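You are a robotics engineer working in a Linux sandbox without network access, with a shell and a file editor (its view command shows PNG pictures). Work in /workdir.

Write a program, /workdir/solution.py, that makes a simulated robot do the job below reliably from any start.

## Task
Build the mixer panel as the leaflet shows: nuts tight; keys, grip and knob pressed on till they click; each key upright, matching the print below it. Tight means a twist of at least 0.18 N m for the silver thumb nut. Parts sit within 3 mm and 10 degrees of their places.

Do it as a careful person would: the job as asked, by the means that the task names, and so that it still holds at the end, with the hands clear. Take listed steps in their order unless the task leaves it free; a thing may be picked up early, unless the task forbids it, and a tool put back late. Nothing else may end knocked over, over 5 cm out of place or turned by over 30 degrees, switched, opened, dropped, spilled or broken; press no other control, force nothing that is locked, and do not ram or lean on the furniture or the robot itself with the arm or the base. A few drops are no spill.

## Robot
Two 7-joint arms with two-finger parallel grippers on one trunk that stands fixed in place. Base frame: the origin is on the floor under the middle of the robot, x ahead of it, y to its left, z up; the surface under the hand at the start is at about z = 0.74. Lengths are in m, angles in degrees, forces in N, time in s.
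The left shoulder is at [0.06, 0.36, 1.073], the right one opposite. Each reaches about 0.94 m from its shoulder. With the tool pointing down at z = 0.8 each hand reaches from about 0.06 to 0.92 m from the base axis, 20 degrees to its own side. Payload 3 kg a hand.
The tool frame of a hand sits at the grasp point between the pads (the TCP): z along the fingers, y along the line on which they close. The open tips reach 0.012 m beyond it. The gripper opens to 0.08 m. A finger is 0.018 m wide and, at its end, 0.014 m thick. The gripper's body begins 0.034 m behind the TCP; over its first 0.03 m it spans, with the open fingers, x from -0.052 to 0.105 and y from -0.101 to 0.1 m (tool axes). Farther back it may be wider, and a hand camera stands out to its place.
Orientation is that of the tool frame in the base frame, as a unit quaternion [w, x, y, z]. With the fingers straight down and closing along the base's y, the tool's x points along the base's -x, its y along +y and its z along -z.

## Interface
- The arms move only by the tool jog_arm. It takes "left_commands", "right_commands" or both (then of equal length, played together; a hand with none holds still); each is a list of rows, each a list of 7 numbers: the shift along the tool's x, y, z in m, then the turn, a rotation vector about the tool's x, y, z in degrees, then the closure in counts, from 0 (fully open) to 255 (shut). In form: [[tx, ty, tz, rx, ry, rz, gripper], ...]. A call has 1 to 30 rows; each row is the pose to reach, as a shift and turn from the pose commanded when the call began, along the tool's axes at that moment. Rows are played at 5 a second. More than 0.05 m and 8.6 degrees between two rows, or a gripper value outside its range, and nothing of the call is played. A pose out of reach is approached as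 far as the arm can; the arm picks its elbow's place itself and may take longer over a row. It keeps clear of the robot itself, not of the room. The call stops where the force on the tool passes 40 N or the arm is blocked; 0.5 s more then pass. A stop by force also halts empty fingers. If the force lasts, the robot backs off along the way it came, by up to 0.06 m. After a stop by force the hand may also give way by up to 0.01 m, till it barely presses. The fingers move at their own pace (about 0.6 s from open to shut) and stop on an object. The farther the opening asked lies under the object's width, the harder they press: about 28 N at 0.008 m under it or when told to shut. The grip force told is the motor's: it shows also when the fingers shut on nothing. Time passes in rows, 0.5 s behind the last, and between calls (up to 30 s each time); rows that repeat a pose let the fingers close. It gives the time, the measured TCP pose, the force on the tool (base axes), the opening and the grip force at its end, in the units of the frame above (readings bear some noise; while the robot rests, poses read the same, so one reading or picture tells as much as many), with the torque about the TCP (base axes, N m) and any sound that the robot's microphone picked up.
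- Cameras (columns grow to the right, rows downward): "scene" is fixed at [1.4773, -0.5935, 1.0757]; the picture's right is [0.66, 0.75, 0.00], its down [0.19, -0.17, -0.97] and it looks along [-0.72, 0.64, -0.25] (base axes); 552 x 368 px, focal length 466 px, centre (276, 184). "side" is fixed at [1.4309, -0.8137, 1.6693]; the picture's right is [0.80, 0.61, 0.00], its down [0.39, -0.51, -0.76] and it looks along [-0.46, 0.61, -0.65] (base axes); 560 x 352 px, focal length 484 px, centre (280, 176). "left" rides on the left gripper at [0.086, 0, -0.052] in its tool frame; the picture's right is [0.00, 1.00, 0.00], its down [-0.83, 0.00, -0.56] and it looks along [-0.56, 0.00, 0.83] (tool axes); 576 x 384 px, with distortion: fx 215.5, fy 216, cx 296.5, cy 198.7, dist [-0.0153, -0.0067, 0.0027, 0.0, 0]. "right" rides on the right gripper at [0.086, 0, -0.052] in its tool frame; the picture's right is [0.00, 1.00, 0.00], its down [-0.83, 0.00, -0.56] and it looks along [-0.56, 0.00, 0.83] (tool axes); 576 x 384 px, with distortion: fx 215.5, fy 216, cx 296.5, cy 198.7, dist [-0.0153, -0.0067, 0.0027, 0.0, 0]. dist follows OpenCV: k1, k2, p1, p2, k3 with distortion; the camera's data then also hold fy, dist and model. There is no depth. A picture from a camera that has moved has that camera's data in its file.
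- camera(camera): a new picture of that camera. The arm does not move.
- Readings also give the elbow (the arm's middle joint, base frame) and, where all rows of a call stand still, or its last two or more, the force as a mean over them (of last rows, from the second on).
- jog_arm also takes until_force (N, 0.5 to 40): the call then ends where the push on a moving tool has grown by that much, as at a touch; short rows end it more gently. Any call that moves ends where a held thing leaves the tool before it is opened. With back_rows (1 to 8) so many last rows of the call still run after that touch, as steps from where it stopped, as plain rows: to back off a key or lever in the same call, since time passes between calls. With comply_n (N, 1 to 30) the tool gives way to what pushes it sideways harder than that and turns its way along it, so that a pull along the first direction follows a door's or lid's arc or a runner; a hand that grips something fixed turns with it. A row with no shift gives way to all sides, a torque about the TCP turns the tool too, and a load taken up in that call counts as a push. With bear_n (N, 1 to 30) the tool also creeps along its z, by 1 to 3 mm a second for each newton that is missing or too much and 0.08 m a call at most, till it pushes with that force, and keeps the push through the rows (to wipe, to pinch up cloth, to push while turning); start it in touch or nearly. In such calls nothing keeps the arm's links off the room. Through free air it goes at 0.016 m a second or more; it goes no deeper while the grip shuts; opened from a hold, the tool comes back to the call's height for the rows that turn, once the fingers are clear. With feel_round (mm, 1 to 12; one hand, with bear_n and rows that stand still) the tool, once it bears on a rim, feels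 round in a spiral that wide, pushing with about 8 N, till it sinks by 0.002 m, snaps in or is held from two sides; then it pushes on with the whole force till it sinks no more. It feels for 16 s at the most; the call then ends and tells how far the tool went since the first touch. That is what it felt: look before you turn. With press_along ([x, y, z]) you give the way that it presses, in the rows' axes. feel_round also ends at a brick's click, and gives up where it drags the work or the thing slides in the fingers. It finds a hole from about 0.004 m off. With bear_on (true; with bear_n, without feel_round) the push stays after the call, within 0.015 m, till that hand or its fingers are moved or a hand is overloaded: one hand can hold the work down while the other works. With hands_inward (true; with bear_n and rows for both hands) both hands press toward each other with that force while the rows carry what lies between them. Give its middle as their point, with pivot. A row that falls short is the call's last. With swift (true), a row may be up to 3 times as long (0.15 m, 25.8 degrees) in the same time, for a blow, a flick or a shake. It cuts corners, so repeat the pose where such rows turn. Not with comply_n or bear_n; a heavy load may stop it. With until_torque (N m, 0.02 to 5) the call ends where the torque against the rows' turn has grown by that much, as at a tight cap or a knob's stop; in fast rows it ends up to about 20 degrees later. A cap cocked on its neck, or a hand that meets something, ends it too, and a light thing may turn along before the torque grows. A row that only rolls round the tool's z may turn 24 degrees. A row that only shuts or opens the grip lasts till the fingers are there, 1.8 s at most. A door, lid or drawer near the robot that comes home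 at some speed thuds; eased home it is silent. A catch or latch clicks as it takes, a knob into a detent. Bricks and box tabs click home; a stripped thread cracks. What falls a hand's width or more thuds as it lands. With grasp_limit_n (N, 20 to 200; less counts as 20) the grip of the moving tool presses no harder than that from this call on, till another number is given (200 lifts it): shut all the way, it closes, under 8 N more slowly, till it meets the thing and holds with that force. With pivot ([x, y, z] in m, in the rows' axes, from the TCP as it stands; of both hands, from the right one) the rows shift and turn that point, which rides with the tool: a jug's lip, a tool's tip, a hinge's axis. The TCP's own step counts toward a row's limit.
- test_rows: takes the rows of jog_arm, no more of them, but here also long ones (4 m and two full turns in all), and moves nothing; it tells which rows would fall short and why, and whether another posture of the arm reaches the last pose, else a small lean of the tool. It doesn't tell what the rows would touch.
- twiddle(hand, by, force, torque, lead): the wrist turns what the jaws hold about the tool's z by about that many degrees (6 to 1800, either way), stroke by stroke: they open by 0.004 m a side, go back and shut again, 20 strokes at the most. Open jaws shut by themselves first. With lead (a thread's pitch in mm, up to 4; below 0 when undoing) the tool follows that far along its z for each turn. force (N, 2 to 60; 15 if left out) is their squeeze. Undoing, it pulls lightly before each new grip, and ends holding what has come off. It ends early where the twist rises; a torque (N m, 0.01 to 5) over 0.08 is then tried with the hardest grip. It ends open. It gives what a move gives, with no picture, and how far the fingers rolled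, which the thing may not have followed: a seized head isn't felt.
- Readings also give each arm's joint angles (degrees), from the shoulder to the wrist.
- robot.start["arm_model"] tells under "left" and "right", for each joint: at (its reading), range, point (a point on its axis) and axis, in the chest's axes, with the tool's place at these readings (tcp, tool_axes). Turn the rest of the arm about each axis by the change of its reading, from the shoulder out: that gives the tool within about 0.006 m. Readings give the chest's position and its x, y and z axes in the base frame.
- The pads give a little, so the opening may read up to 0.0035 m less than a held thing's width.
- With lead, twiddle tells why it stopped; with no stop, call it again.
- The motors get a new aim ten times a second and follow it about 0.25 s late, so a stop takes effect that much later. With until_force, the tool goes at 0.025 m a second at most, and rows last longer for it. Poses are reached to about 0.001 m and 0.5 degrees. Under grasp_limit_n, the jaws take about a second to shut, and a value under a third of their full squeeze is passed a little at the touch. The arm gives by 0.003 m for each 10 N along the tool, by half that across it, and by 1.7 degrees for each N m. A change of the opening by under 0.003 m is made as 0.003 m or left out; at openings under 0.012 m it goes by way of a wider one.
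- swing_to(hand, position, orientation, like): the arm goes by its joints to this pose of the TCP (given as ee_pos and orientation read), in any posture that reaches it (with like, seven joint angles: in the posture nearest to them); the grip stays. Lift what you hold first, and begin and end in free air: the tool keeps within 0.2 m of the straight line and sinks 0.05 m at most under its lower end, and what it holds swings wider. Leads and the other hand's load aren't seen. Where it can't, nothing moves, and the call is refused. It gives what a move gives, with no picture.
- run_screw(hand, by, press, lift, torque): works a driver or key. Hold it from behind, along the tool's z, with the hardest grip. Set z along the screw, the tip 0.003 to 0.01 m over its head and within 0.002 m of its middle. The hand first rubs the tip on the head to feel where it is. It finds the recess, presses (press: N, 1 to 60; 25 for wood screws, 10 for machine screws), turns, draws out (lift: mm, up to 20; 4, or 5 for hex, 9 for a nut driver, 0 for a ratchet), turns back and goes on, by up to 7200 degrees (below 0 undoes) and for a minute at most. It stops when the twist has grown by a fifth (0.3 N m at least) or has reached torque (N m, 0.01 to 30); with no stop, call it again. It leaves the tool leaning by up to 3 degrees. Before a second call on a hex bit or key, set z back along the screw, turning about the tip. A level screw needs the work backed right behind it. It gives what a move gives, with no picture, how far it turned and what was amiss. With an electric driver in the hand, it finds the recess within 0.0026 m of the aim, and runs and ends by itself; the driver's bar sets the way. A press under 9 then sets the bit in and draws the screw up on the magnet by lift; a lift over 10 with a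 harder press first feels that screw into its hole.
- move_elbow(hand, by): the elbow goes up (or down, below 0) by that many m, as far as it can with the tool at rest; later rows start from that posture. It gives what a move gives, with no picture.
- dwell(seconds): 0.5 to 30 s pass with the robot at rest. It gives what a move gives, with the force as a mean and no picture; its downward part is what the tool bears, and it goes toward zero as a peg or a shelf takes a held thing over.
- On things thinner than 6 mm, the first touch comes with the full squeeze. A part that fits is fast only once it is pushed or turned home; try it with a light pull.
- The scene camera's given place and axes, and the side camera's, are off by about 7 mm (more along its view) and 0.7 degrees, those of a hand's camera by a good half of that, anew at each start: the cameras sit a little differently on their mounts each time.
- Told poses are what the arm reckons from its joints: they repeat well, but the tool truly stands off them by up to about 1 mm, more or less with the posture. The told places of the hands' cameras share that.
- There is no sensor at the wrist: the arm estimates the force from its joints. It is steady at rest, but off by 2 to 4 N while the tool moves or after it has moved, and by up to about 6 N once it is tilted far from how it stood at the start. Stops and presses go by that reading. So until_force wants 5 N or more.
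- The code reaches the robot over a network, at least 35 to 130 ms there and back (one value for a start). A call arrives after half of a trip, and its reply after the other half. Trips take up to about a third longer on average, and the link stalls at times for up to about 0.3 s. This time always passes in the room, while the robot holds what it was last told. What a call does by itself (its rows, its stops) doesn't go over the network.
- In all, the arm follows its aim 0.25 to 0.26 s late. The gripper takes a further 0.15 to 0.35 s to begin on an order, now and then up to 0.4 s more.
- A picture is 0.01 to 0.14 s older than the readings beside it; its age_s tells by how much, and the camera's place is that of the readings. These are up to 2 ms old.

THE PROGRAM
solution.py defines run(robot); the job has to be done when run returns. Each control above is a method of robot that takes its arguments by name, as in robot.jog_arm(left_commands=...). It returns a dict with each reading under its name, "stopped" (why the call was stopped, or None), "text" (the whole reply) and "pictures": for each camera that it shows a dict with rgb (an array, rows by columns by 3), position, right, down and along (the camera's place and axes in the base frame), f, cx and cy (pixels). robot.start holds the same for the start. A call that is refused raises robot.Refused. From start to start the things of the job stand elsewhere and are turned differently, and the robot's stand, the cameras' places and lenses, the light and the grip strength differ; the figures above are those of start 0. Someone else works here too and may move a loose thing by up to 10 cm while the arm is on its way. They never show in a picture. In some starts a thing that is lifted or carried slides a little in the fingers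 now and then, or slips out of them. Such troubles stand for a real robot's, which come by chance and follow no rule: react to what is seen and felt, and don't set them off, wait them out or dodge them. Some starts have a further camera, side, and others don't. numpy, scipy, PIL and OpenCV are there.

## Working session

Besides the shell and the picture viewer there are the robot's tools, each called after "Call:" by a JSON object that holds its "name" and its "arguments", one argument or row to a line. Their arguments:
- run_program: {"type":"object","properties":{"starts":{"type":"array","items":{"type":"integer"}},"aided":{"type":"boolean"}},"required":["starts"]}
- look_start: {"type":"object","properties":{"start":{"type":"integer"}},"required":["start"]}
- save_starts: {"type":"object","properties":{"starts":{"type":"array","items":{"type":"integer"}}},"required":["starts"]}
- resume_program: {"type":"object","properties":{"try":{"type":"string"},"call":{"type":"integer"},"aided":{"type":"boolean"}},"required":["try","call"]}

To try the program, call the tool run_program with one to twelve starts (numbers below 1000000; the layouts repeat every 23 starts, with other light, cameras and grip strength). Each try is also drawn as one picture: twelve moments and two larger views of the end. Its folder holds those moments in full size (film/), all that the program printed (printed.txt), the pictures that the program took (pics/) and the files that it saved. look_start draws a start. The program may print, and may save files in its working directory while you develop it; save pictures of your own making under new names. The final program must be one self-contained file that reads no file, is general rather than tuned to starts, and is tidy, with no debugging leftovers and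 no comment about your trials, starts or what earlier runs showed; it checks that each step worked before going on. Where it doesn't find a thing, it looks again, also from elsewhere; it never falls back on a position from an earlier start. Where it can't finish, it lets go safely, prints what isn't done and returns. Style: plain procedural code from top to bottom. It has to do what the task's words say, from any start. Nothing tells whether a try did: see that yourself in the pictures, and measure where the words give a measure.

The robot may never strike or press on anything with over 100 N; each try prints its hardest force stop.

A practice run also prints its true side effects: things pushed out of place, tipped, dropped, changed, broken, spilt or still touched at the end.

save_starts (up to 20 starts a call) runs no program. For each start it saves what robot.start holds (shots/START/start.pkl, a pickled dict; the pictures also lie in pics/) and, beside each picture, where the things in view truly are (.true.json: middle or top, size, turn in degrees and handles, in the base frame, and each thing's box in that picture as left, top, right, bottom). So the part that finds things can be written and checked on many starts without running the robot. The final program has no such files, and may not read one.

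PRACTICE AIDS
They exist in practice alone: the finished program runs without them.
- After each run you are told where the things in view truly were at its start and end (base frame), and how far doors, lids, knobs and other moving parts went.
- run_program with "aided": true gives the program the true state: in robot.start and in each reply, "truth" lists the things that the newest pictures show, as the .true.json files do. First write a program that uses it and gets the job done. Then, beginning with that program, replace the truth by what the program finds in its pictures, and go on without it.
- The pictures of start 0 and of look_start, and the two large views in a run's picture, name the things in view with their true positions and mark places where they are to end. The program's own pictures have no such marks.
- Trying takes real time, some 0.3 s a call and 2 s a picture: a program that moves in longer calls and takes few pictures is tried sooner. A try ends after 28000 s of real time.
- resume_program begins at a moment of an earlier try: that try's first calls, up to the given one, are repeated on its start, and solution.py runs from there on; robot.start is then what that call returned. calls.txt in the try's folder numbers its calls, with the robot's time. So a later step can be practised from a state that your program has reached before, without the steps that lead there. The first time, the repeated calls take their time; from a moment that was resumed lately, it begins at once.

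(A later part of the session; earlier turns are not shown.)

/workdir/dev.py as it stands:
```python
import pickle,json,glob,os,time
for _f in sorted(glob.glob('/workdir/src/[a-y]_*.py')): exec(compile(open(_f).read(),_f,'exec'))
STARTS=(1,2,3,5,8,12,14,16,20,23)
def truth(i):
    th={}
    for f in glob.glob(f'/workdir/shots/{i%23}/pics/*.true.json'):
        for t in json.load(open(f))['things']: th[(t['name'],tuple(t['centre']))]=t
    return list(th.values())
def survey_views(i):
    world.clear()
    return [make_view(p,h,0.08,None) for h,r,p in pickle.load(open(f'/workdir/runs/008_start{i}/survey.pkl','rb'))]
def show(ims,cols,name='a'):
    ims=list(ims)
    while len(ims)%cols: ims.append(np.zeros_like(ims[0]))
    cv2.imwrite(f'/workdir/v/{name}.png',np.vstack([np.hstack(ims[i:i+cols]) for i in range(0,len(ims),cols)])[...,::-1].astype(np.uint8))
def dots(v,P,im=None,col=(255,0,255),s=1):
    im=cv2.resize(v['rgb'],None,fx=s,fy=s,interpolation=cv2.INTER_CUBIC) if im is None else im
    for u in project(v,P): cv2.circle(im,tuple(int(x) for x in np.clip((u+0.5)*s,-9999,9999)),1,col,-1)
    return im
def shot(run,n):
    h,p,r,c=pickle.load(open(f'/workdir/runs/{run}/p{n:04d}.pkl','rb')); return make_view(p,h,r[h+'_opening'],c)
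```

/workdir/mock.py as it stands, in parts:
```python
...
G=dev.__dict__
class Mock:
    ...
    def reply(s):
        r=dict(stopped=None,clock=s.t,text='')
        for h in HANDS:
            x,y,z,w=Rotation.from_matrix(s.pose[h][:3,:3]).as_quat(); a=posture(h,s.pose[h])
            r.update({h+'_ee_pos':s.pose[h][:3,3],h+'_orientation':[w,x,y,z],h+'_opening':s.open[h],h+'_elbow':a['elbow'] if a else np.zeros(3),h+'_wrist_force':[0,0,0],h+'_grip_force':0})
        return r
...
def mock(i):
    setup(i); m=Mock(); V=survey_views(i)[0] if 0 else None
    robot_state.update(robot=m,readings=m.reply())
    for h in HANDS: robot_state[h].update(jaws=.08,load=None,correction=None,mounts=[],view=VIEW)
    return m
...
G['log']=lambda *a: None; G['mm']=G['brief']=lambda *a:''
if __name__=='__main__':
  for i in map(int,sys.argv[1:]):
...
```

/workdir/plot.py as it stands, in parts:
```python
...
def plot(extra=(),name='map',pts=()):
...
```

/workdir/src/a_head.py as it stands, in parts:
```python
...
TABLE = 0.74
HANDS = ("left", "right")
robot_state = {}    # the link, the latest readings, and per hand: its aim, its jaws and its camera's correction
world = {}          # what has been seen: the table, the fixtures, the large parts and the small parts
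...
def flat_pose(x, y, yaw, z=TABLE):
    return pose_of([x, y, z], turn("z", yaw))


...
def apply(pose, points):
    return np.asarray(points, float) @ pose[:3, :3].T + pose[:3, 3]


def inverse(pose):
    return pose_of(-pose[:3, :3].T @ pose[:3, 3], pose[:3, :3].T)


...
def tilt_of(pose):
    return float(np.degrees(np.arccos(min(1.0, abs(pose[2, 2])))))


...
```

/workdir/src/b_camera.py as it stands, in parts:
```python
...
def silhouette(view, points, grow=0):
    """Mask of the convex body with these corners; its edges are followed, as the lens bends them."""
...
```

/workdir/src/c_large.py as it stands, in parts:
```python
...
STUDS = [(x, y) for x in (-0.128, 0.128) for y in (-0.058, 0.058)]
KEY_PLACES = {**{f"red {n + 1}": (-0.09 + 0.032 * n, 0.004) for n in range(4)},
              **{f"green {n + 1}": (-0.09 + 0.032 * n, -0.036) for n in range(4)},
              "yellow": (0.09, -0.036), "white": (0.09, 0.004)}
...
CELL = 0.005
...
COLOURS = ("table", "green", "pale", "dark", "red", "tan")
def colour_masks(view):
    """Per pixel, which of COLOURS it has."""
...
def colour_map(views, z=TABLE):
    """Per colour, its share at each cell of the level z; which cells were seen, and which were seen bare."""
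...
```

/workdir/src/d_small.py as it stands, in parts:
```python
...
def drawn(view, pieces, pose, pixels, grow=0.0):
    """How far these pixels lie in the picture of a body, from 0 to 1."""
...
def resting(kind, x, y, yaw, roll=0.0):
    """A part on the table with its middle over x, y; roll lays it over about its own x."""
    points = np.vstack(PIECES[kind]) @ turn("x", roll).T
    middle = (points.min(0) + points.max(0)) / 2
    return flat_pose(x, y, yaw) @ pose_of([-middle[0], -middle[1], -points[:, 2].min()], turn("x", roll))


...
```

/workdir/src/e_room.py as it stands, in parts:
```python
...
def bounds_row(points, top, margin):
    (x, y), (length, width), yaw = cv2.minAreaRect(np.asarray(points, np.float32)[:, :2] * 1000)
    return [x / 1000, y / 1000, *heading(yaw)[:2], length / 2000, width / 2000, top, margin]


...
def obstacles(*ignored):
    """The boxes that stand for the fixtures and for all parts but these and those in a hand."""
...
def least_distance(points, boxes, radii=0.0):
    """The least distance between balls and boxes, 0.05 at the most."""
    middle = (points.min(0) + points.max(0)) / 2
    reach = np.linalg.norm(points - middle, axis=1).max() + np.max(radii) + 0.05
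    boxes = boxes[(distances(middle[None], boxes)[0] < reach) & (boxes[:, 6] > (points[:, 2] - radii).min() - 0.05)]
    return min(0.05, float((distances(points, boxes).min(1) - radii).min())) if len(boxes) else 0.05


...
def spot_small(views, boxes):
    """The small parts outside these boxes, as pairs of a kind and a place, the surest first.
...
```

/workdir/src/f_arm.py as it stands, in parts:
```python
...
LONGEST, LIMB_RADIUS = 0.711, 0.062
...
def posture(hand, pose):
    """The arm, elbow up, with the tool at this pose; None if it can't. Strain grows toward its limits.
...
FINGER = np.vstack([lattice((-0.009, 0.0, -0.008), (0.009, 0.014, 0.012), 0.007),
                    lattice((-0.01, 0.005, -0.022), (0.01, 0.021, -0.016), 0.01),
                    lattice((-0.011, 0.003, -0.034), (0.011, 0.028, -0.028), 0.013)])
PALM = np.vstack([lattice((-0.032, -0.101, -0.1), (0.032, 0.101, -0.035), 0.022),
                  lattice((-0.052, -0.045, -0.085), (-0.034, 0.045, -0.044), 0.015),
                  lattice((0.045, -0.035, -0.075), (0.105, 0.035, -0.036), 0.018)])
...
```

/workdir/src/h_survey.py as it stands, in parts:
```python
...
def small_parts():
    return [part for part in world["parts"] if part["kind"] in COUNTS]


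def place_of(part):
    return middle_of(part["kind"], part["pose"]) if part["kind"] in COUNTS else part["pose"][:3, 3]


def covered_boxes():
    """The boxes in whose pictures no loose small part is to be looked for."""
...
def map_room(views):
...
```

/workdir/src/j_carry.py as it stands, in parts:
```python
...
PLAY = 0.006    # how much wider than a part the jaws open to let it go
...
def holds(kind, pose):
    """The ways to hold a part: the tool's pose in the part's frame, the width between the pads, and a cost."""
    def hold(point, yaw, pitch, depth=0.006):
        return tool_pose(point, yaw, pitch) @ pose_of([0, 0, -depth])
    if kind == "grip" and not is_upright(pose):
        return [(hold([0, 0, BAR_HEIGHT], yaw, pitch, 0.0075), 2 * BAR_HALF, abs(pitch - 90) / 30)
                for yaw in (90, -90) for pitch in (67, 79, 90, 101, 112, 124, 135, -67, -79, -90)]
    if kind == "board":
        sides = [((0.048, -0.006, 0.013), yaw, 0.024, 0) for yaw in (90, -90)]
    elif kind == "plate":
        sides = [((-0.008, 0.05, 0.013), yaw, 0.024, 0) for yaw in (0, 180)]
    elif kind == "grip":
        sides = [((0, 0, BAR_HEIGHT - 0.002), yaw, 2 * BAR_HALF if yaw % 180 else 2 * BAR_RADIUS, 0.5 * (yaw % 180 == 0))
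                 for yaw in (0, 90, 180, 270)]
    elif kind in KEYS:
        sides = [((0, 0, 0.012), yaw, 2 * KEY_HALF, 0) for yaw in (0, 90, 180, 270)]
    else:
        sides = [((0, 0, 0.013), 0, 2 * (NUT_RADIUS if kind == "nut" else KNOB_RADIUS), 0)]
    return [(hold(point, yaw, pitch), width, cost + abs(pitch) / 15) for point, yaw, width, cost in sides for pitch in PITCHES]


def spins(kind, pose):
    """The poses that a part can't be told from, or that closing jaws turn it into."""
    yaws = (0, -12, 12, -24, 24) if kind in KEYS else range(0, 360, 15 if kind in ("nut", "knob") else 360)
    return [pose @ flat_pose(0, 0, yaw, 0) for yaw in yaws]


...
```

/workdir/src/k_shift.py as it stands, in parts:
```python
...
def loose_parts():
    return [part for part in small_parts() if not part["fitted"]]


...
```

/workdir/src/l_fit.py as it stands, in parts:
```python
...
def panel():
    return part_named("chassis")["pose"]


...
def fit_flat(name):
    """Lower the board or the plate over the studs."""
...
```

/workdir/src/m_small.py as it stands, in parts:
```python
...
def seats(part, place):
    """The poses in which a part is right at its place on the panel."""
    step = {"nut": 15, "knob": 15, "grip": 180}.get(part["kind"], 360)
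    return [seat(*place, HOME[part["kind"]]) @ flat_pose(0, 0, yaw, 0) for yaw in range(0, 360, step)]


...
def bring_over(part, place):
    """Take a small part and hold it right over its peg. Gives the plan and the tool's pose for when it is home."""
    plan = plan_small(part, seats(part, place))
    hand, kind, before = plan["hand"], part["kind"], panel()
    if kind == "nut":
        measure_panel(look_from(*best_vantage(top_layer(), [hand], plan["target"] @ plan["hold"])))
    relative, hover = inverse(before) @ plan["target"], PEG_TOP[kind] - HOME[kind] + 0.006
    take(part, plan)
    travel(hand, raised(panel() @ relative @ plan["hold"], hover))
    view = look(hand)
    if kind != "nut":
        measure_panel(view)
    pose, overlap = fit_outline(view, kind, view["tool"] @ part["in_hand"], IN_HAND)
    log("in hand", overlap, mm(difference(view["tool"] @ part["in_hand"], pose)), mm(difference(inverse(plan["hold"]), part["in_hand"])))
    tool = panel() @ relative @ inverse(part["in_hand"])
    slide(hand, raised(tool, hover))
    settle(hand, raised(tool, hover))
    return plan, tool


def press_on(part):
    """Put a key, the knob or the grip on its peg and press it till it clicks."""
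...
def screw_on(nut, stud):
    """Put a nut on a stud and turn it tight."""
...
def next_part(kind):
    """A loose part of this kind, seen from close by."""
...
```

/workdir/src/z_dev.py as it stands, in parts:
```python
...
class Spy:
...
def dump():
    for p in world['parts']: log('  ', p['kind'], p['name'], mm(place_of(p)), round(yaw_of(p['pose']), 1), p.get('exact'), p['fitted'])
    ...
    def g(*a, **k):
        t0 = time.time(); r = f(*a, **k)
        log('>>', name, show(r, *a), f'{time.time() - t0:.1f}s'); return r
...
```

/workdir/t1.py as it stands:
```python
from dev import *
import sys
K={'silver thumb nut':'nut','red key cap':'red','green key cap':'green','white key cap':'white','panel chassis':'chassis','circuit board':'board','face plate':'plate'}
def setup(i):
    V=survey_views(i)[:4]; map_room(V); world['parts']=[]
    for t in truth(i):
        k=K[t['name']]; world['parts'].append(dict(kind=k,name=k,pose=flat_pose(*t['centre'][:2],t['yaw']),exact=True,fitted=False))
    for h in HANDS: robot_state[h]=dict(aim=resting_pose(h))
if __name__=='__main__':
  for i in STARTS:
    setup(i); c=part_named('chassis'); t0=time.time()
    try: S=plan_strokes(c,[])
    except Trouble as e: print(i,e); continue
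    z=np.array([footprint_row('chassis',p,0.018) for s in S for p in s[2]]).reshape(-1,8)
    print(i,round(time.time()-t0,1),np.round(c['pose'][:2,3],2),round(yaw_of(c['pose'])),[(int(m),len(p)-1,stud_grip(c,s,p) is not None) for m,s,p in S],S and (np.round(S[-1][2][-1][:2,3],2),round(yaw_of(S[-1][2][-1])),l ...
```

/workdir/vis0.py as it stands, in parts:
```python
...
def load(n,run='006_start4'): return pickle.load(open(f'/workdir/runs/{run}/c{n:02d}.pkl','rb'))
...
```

```bash
cd /workdir; grep -E "^\[(4[5-9]|5[0-3]) " runs/013_start8/log.txt | cut -c1-170; grep -E "^\[2(1[6-9]|[23][0-9]) " runs/016_start14/log.txt | grep ">>" | cut -c1-170; ls runs/013_start8/film
```

```text
[45 89s] jog_arm left 26 inspect/look_from/travel  [470.8, 178.4, 873.7] F [-1.3, -0.6, 0.5] o 0.0802 0.1  
[46 96s] camera left take/inspect/look_from/look
[46 96s] >> measure_large ('board', '[461.8, 127.8, 740.0] y178.7 t0.0') 0.3s
[47 96s] jog_arm left 5 fit_flat/take/travel  [413.9, 136.0, 788.8] F [-0.3, 1.9, 1.6] o 0.0353 0.0  
[48 98s] jog_arm left 8 fit_flat/take/slide {'until_force': 14} [414.1, 136.0, 759.5] F [-0.2, 1.0, 1.1] o 0.0353 0.0  
[49 100s] jog_arm left 2 take/settle/slide  [413.9, 136.0, 758.4] F [0.5, 0.9, 1.7] o 0.0353 0.0  
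[50 101s] jog_arm left 2 take/settle/slide  [414.0, 136.0, 758.5] F [0.3, 1.3, 1.7] o 0.0353 0.2  
[51 102s] jog_arm left 3 fit_flat/take/set_jaws  [413.8, 136.0, 758.4] F [0.3, 1.3, 2.4] o 0.0239 33.4  
[52 103s] jog_arm left 5 fit_flat/take/slide  [414.0, 136.1, 788.7] F [-0.6, 0.6, -2.1] o 0.0239 33.4  
[53 105s] jog_arm left 29 run/fit_flat/travel  [450.9, -165.8, 818.9] F [-2.7, 2.0, 1.4] o 0.0125 0.0 STOP stopped in row 29 (left hand): the held thing left the tool; th
[53 111s] Traceback (most recent call last):
[53 111s] CHECKPOINT end
[218 570s] >> measure_small ('nut', '[467.2, -337.6, 740.0] y-0.8 t0.0') 0.3s
[220 574s] >> measure_small ('nut', '[734.9, -315.3, 740.0] y0.6 t0.0') 0.3s
[222 576s] >> measure_small ('nut', '[813.2, -224.7, 740.0] y-90.5 t0.0') 0.4s
[225 586s] >> measure_small ('white', '[855.5, 106.0, 740.0] y7.5 t0.0') 0.3s
[227 589s] >> measure_small ('white', '[855.4, 105.3, 740.0] y7.2 t0.0') 0.2s
[237 612s] >> carry_to_table ('white', 'left', '[665.3, 25.4, 740.0] y-30.1 t0.0', np.float64(5.3)) 18.7s
[239 614s] >> measure_small ('white', '[660.6, 28.1, 740.0] y-31.8 t0.0') 0.2s
00_0s.png
01_6s.png
02_22s.png
03_30s.png
04_43s.png
05_52s.png
06_65s.png
07_73s.png
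08_89s.png
09_96s.png
10_111s.png
11_111s.png
```

View /workdir/runs/013_start8/film.png

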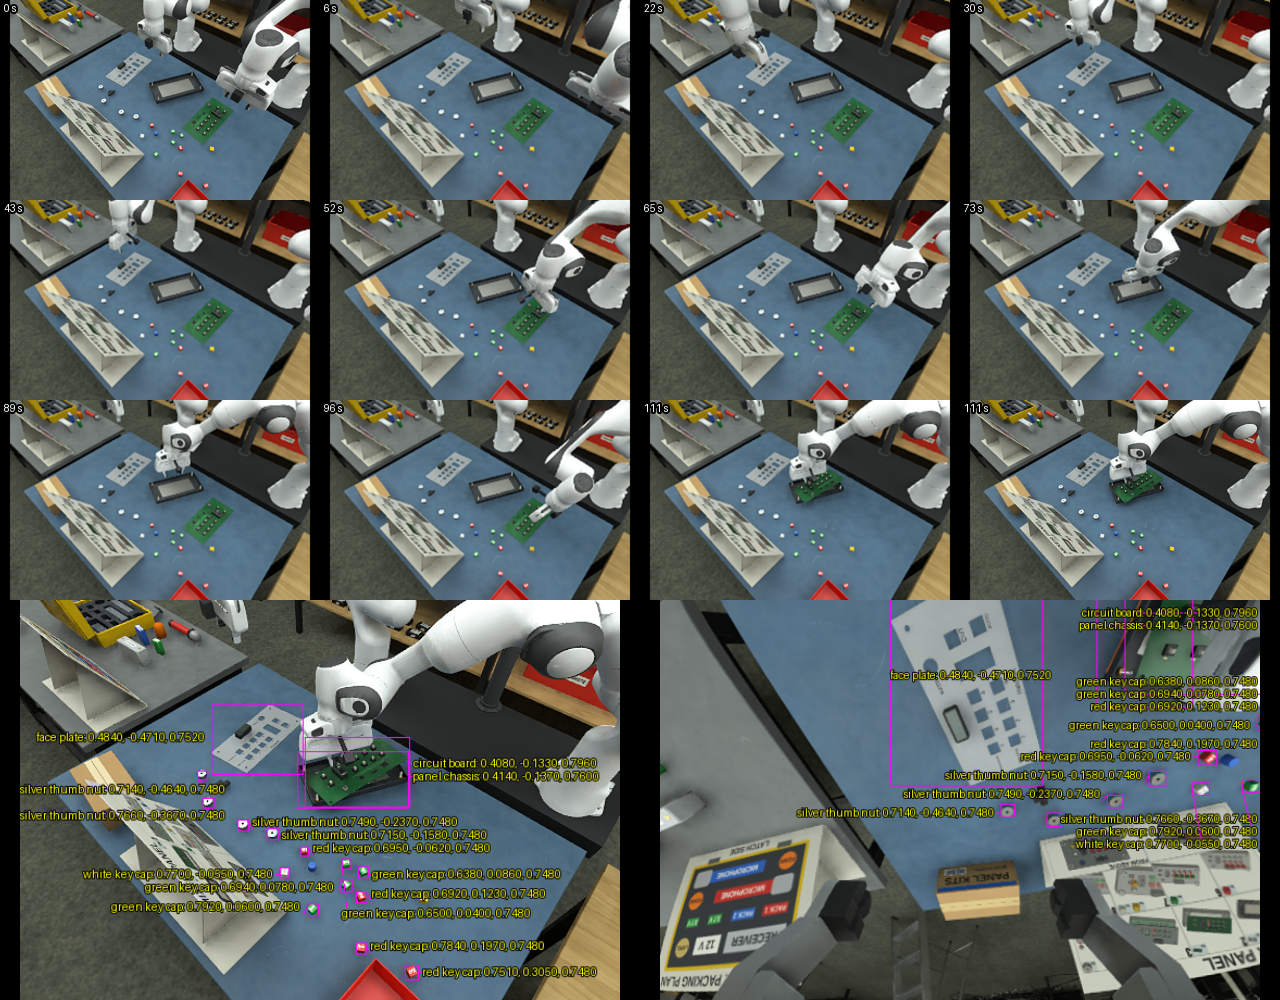

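```bash
cd /workdir && sed -i 's/hold(\[0, 0, BAR_HEIGHT\], yaw, pitch, 0.0075)/hold([0, 0, BAR_HEIGHT], yaw, pitch, 0.009)/' src/j_carry.py && cat > t4.py <<'EOF'
import mock, sys, traceback, dev, plot
from mock import *
G['fit_outline']=lambda v,k,p,*a:(p,1)
Mock.twiddle=lambda s,**k: dict(s.reply(),text='twist',stopped='the twist at the wrist rose to the torque asked for')
def full(i):
    m=mock(i); keep=dict(world); V=survey_views(i); world.update(keep)
    for k in ('red','green'):
        for n,p in enumerate(p for p in small_parts() if p['kind']==k): p['name']=f'{k} {n+1}'
    S=spot_small(V[:8],covered_boxes())
    for kind in ('grip','knob','yellow'):
        at=[p for k,p in S if k==kind]
        if at: world['parts'].append(dict(kind=kind,name=kind,pose=resting(kind,*at[0][:2],i*37,90*(kind=='grip')),exact=True,fitted=False))
    return m
if __name__=='__main__':
  for i in map(int,sys.argv[1:]):
    m=full(i)
    steps=[('chassis',bring_chassis),('board',lambda:fit_flat('board')),('plate',lambda:fit_flat('plate'))]
    steps+=[('nut',lambda s=s:screw_on(next_part('nut'),s)) for s in STUDS]+[(k,lambda k=k:press_on(next_part(k))) for k in ['red']*4+['green']*4+['yellow','white','knob','grip']]
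    out=[]
    for name,f in steps:
        t0=time.time(); c=m.calls
        try: f(); out.append(f'{name[:3]}{m.calls-c}/{time.time()-t0:.0f}')
        except Trouble as e:
            out.append(f'\n   {name}: {e}\n'); plot.plot(name=f'map{i}'); pickle.dump((world,{k:v for k,v in robot_state.items() if k!='robot'}),open(f'v/fail{i}.pkl','wb')); break
    print(i,*out,flush=True)
EOF
(timeout 570 python t4.py 1 2 3 5 8 > m1.txt 2>&1 &  timeout 570 python t4.py 12 14 16 20 23 > m2.txt 2>&1; wait); cat m1.txt m2.txt | cut -c1-250
```

```text
1 cha47/5 boa14/1 pla14/2 nut10/1 nut10/1 nut10/1 nut10/1 red11/1 red23/1 red11/0 red22/4 gre12/1 gre22/2 gre11/1 gre22/3 
   yellow: no hand can bring the yellow to its place

2 cha115/14 boa20/3 pla29/3 nut10/1 nut10/1 nut10/1 nut10/1 red22/2 red12/1 red11/1 red21/6 gre11/1 gre12/1 gre11/1 
   green: the right hand finds no clear way

3 cha108/16 boa19/2 pla14/2 nut11/1 nut10/1 
   nut: no hand can bring the nut to its place

5 cha118/13 boa29/3 pla20/2 nut11/1 nut11/1 nut10/1 nut10/1 red11/1 red12/1 red29/5 red11/1 
   green: no hand can bring the green 2 to its place

8 cha0/1 boa13/2 pla14/2 nut10/1 nut10/1 nut10/1 nut10/1 red11/1 red12/1 red20/2 red20/2 gre11/1 gre11/1 gre11/1 gre11/1 yel11/1 whi12/1 kno12/1 gri21/1
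12 cha65/8 boa21/2 pla30/3 nut20/4 nut11/1 nut10/1 nut10/1 red12/1 
   red: no hand can bring the red 1 to its place

14 cha0/1 boa13/2 pla14/2 nut10/1 nut10/1 nut10/1 nut10/1 red20/1 red11/1 red12/1 red11/1 gre11/1 gre12/1 gre21/2 gre11/1 yel11/1 whi20/2 
   knob: no knob part is in sight

16 
   chassis: the chassis can't be brought into reach

20 cha54/7 boa14/2 pla29/4 nut10/1 nut10/1 nut10/1 nut10/1 red11/1 red11/1 red11/1 red22/2 
   green: no hand can bring the green 4 to its place

23 cha67/24 boa20/3 pla14/2 
   nut: no hand can bring the nut to its place
```

```bash
cd /workdir; python - <<'EOF'
from dev import *
show([cv2.resize(cv2.imread(f'v/map{i}.png')[150:620,150:1050,::-1],None,fx=.6,fy=.6,interpolation=cv2.INTER_AREA) for i in (1,2,3,5,12,16,20,23)],3,'map')
EOF
```

```text
(no output)
```

View /workdir/v/map.png

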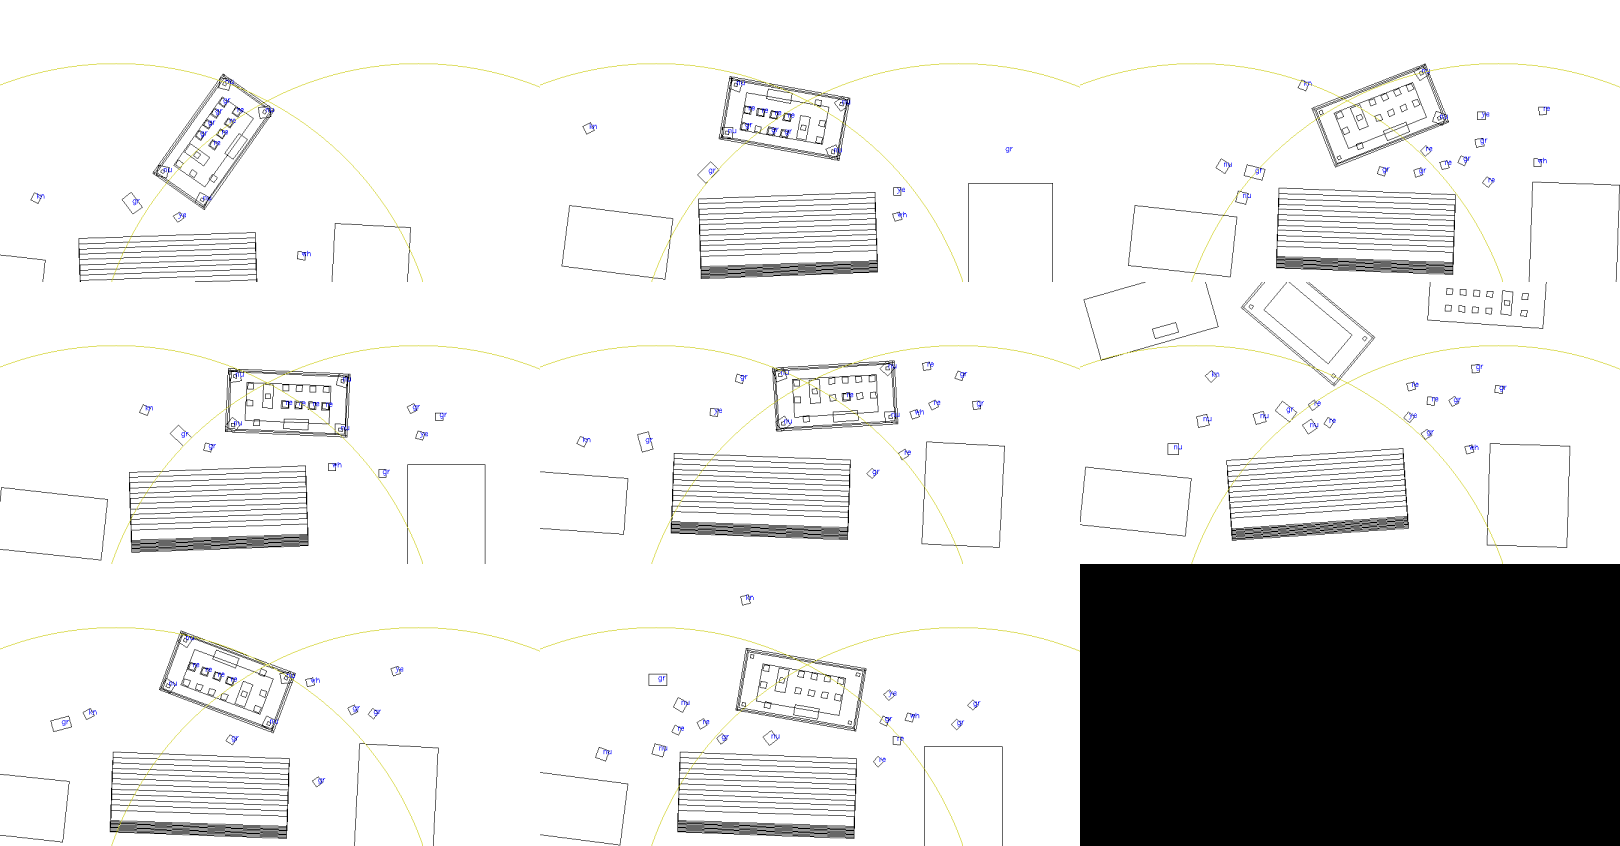

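```bash
cd /workdir && cat > t5.py <<'EOF'
from dev import *
import sys
def why(hand,pose,op,boxes):
    a=posture(hand,pose)
    if a is None: return (-1,'reach')
    f=FINGER+[0,op/2,0]; g={'fing':apply(pose,np.vstack([f,f*[1,-1,1]])),'palm':apply(pose,PALM)}
    r=[(min(least_distance(v,boxes),v[:,2].min()-TABLE),k) for k,v in g.items()]+[(least_distance(a['limbs'],boxes,LIMB_RADIUS),'limb')]
    return min(r)
for i,name in ((1,'yellow'),(3,'nut'),(5,'green 2'),(12,'red 1'),(20,'green 4'),(23,'nut')):
    w,s=pickle.load(open(f'v/fail{i}.pkl','rb')); world.clear(); world.update(w); robot_state.update(s)
    p=min((p for p in loose_parts() if p['name']==name or p['kind']==name),key=lambda p:np.linalg.norm(place_of(p)-panel()[:3,3]))
    print(i,name,place_of(p).round(3),'leaflet local',apply(inverse(world['leaflet']),place_of(p)).round(3))
    B=obstacles(p)
    place=KEY_PLACES.get(name) or STUDS[sum(q['fitted'] for q in small_parts())]
    for h in HANDS:
        S=sorted(((*why(h,q@H,w_+.011,B),round(tilt_of(q@H))) for H,w_,c in holds(p['kind'],p['pose']) for q in spins(p['kind'],p['pose'])),reverse=True)
        T=sorted(((*why(h,q@H,w_+PLAY,B),round(tilt_of(q@H))) for H,w_,c in holds(p['kind'],p['pose']) for q in seats(p,place) if tilt_of(q@H)<24),reverse=True)
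        f=lambda S:[(round(a*1e3),b,c) for a,b,c in S[:4]]
        print('  ',h,f(S),f(T))
EOF
python t5.py
```

```text
1 yellow [0.469 0.21  0.748] leaflet local [ 0.138 -0.03   0.008]
   left [(-2, 'palm', 22), (-2, 'palm', 22), (-6, 'palm', 11), (-6, 'palm', 22)] [(3, 'fing', 0), (3, 'fing', 0), (3, 'fing', 0), (1, 'fing', 11)]
   right [(-2, 'palm', 22), (-2, 'palm', 22), (-6, 'palm', 22), (-7, 'palm', 11)] [(3, 'fing', 0), (3, 'fing', 0), (3, 'fing', 0), (3, 'fing', 0)]
3 nut [0.515 0.25  0.748] leaflet local [0.07  0.298 0.008]
   left [(-1, 'palm', 45), (-3, 'palm', 34), (-4, 'palm', 34), (-6, 'palm', 45)] [(5, 'fing', 0), (5, 'fing', 0), (5, 'fing', 0), (5, 'fing', 0)]
   right [(-20, 'palm', 34), (-21, 'limb', 22), (-24, 'palm', 34), (-25, 'palm', 45)] [(5, 'fing', 0), (5, 'fing', 0), (5, 'fing', 0), (5, 'fing', 0)]
5 green 2 [0.591 0.14  0.748] leaflet local [0.147 0.02  0.008]
   left [(0, 'palm', 11), (-1, 'palm', 11), (-2, 'limb', 0), (-2, 'limb', 0)] [(0, 'fing', 22), (-2, 'palm', 20), (-2, 'fing', 22), (-2, 'fing', 11)]
   right [(0, 'palm', 11), (-1, 'palm', 11), (-3, 'palm', 22), (-3, 'palm', 20)] [(3, 'fing', 0), (1, 'fing', 11), (1, 'fing', 11), (1, 'fing', 11)]
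12 red 1 [ 0.575 -0.23   0.748] leaflet local [ 0.112 -0.336  0.008]
   left [(-14, 'limb', 22), (-15, 'limb', 22), (-16, 'palm', 20), (-16, 'palm', 20)] [(0, 'fing', 20), (-2, 'fing', 20), (-2, 'fing', 22), (-1000, 'reach', 22)]
   right [(-2, 'palm', 34), (-3, 'palm', 34), (-4, 'limb', 34), (-7, 'palm', 0)] [(3, 'fing', 0), (3, 'fing', 0), (1, 'fing', 11), (1, 'fing', 11)]
20 green 4 [0.567 0.085 0.748] leaflet local [ 0.135 -0.07   0.008]
   left [(-3, 'palm', 22), (-4, 'palm', 22), (-6, 'palm', 22), (-6, 'palm', 11)] [(3, 'fing', 0), (3, 'fing', 0), (1, 'fing', 11), (1, 'fing', 11)]
   right [(-3, 'palm', 22), (-4, 'palm', 22), (-6, 'palm', 22), (-6, 'palm', 11)] [(3, 'fing', 0), (1, 'fing', 11), (-2, 'fing', 11), (-2, 'fing', 11)]
23 nut [0.571 0.087 0.748] leaflet local [ 0.136 -0.003  0.008]
   left [(-1, 'palm', 22), (-2, 'palm', 22), (-3, 'palm', 11), (-5, 'palm', 11)] [(3, 'fing', 11), (3, 'fing', 11), (3, 'fing', 11), (3, 'fing', 11)]
   right [(-1, 'palm', 22), (-2, 'palm', 22), (-3, 'palm', 11), (-5, 'palm', 11)] [(5, 'fing', 0), (5, 'fing', 0), (5, 'fing', 0), (5, 'fing', 0)]
```

```bash
cd /workdir && cat > t6.py <<'EOF'
from dev import *
def fit_box(views,k,row):
    q0=np.array([row[0],row[1],np.degrees(np.arctan2(row[3],row[2])),row[4]-.01,row[5]-.01,.07]); data=[]
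    body=lambda q:apply(flat_pose(*q[:3]),np.array([[x*q[3],y*q[4],z*q[5]] for x in np.linspace(-1,1,5) for y in np.linspace(-1,1,5) for z in (0,1)]))
    for v in views:
        m=colour_masks(v); near=silhouette(v,body(q0+[0,0,0,.02,.02,.03]),4)&(v['free']>0)
        r,c=np.nonzero(near[::2,::2]); r*=2; c*=2
        yes=cv2.GaussianBlur(m[...,k],(0,0),1)[r,c]; no=cv2.GaussianBlur(m[...,0],(0,0),1)[r,c]; ok=yes+no>.6
        if ok.sum()>50: data.append((v,np.c_[c,r][ok].astype(float),(yes/(yes+no+1e-6))[ok]))
    f=lambda q:np.concatenate([drawn(v,[body(q)],np.eye(4),px)-y for v,px,y in data])
    r=least_squares(f,q0,x_scale=[.01,.01,3,.01,.01,.01],diff_step=None,max_nfev=30); return r.x.round(3),len(data),round(np.mean(r.fun**2),3)
for i in STARTS:
    V=survey_views(i); map_room(V[:4])
    for b in world['boxes']:
        row=bounds_row(b,0,0); sh=colour_map(V[:4]); c=np.array([[row[0],row[1]]])
        k=4 if ndimage.uniform_filter(sh['red'],9)[int((row[0]-.05)/CELL),int((row[1]+1.1)/CELL)]>.3 else 5
        print(i,COLOURS[k],np.round(row[:2]+row[4:6],3),fit_box(V,k,row),fit_box(V[:4],k,row))
EOF
timeout 500 python t6.py
```

```text
1 red [ 0.325 -0.246  0.09   0.124] (array([ 3.32e-01, -2.58e-01,  8.82e+01,  7.70e-02,  1.15e-01,  8.50e-02]), 5, np.float64(0.004)) (array([ 3.32e-01, -2.58e-01,  8.82e+01,  7.70e-02,  1.15e-01,  8.50e-02]), 4, np.float64(0.004))
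1 tan [0.3   0.675 0.138 0.083] (array([3.1900e-01, 6.3100e-01, 8.1798e+01, 1.0000e-01, 5.9000e-02,
       8.2000e-02]), 2, np.float64(0.0)) (array([3.1900e-01, 6.3100e-01, 8.1798e+01, 1.0000e-01, 5.9000e-02,
       8.2000e-02]), 2, np.float64(0.0))
2 red [ 0.43  -0.485  0.1    0.12 ] (array([ 4.120e-01, -4.620e-01,  8.832e+01,  7.400e-02,  1.360e-01,
        8.300e-02]), 4, np.float64(0.003)) (array([ 4.3800e-01, -4.6300e-01,  8.8169e+01,  7.6000e-02,  1.1200e-01,
        8.0000e-02]), 2, np.float64(0.0))
2 tan [0.409 0.451 0.123 0.073] (array([4.1600e-01, 4.2800e-01, 8.2825e+01, 1.0100e-01, 5.9000e-02,
       8.2000e-02]), 4, np.float64(0.008)) (array([4.1800e-01, 4.2600e-01, 8.2839e+01, 9.9000e-02, 5.9000e-02,
       8.8000e-02]), 2, np.float64(0.001))
3 red [ 0.425 -0.542  0.104  0.123] (array([ 4.3000e-01, -5.1300e-01,  8.8818e+01,  7.4000e-02,  1.1500e-01,
        8.1000e-02]), 4, np.float64(0.005)) (array([ 4.3500e-01, -5.1400e-01,  8.8097e+01,  7.7000e-02,  1.1200e-01,
        7.7000e-02]), 2, np.float64(0.001))
3 tan [0.411 0.391 0.122 0.072] (array([4.2000e-01, 3.7800e-01, 8.3209e+01, 1.0000e-01, 5.9000e-02,
       8.3000e-02]), 5, np.float64(0.002)) (array([4.2100e-01, 3.7700e-01, 8.2604e+01, 1.0000e-01, 6.0000e-02,
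       8.4000e-02]), 3, np.float64(0.001))
5 red [ 0.43  -0.428  0.092  0.12 ] (array([ 4.2700e-01, -4.1000e-01,  8.8006e+01,  7.6000e-02,  1.2200e-01,
        7.5000e-02]), 6, np.float64(0.004)) (array([ 4.2500e-01, -4.1000e-01,  8.8365e+01,  7.7000e-02,  1.2400e-01,
        7.5000e-02]), 4, np.float64(0.005))
5 tan [0.41  0.513 0.127 0.073] (array([4.1800e-01, 4.8500e-01, 8.3088e+01, 1.0000e-01, 6.0000e-02,
       8.0000e-02]), 4, np.float64(0.007)) (array([4.1900e-01, 4.8200e-01, 8.3002e+01, 9.9000e-02, 5.9000e-02,
       8.6000e-02]), 2, np.float64(0.001))
8 red [0.92  0.352 0.115 0.112] (array([ 1.465,  0.298, -2.067,  0.665,  0.078,  0.065]), 10, np.float64(0.02)) (array([ 2.2  ,  0.268, -2.212,  1.403,  0.078,  0.072]), 4, np.float64(0.015))
8 tan [ 0.952 -0.64   0.082  0.15 ] (array([ 0.937, -0.592, -3.819,  0.059,  0.106,  0.088]), 6, np.float64(0.009)) (array([ 1.086, -0.611, -8.492,  0.214,  0.102,  0.307]), 3, np.float64(0.021))
12 red [ 0.479 -0.372  0.093  0.121] (array([ 4.8700e-01, -3.6300e-01,  8.7726e+01,  7.5000e-02,  1.1100e-01,
        8.5000e-02]), 6, np.float64(0.006)) (array([ 4.8700e-01, -3.6200e-01,  8.7893e+01,  7.5000e-02,  1.1100e-01,
        8.8000e-02]), 4, np.float64(0.006))
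12 tan [0.461 0.563 0.131 0.067] (array([4.6900e-01, 5.3300e-01, 8.3087e+01, 1.0000e-01, 6.0000e-02,
       7.7000e-02]), 4, np.float64(0.003)) (array([4.7000e-01, 5.2700e-01, 8.2849e+01, 9.7000e-02, 6.0000e-02,
       8.4000e-02]), 2, np.float64(0.0))
14 red [0.968 0.262 0.117 0.087] (array([ 0.965,  0.261, -0.916,  0.114,  0.076,  0.083]), 9, np.float64(0.019)) (array([ 0.96 ,  0.26 , -1.453,  0.111,  0.075,  0.089]), 4, np.float64(0.008))
14 tan [ 0.987 -0.692  0.079  0.161] (array([ 0.984, -0.639,  3.265,  0.06 ,  0.105,  0.622]), 5, np.float64(0.024)) (array([ 1.489, -0.694, -6.882,  0.57 ,  0.102,  0.332]), 2, np.float64(0.002))
16 red [ 0.477 -0.432  0.095  0.121] (array([ 4.8600e-01, -4.1400e-01,  8.7723e+01,  7.4000e-02,  1.1000e-01,
        8.6000e-02]), 6, np.float64(0.008)) (array([ 4.8600e-01, -4.1400e-01,  8.8238e+01,  7.6000e-02,  1.1100e-01,
        8.3000e-02]), 4, np.float64(0.003))
16 tan [0.463 0.504 0.126 0.068] (array([4.680e-01, 4.780e-01, 8.315e+01, 1.000e-01, 6.000e-02, 7.800e-02]), 4, np.float64(0.001)) (array([4.6800e-01, 4.7400e-01, 8.2451e+01, 9.8000e-02, 6.0000e-02,
       8.6000e-02]), 2, np.float64(0.0))
20 red [ 0.429 -0.308  0.094  0.123] (array([ 4.3900e-01, -3.1000e-01,  8.7532e+01,  7.5000e-02,  1.1000e-01,
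        8.5000e-02]), 6, np.float64(0.011)) (array([ 4.4200e-01, -3.0900e-01,  8.8168e+01,  7.6000e-02,  1.1000e-01,
        9.2000e-02]), 4, np.float64(0.011))
20 tan [0.41  0.615 0.137 0.072] (array([4.2100e-01, 5.7400e-01, 8.2935e+01, 9.9000e-02, 5.9000e-02,
       8.1000e-02]), 3, np.float64(0.001)) (array([4.2200e-01, 5.7200e-01, 8.2978e+01, 9.7000e-02, 6.0000e-02,
       8.5000e-02]), 2, np.float64(0.0))
23 red [ 0.43  -0.372  0.092  0.12 ] (array([ 4.4000e-01, -3.6500e-01,  8.7867e+01,  7.7000e-02,  1.1200e-01,
        7.2000e-02]), 6, np.float64(0.004)) (array([ 4.4000e-01, -3.6400e-01,  8.8433e+01,  7.7000e-02,  1.1100e-01,
        7.6000e-02]), 4, np.float64(0.005))
23 tan [0.407 0.567 0.133 0.073] (array([4.1600e-01, 5.3100e-01, 8.2945e+01, 9.9000e-02, 5.9000e-02,
       8.4000e-02]), 4, np.float64(0.001)) (array([4.1700e-01, 5.3000e-01, 8.2946e+01, 9.9000e-02, 5.9000e-02,
       8.6000e-02]), 2, np.float64(0.001))
```

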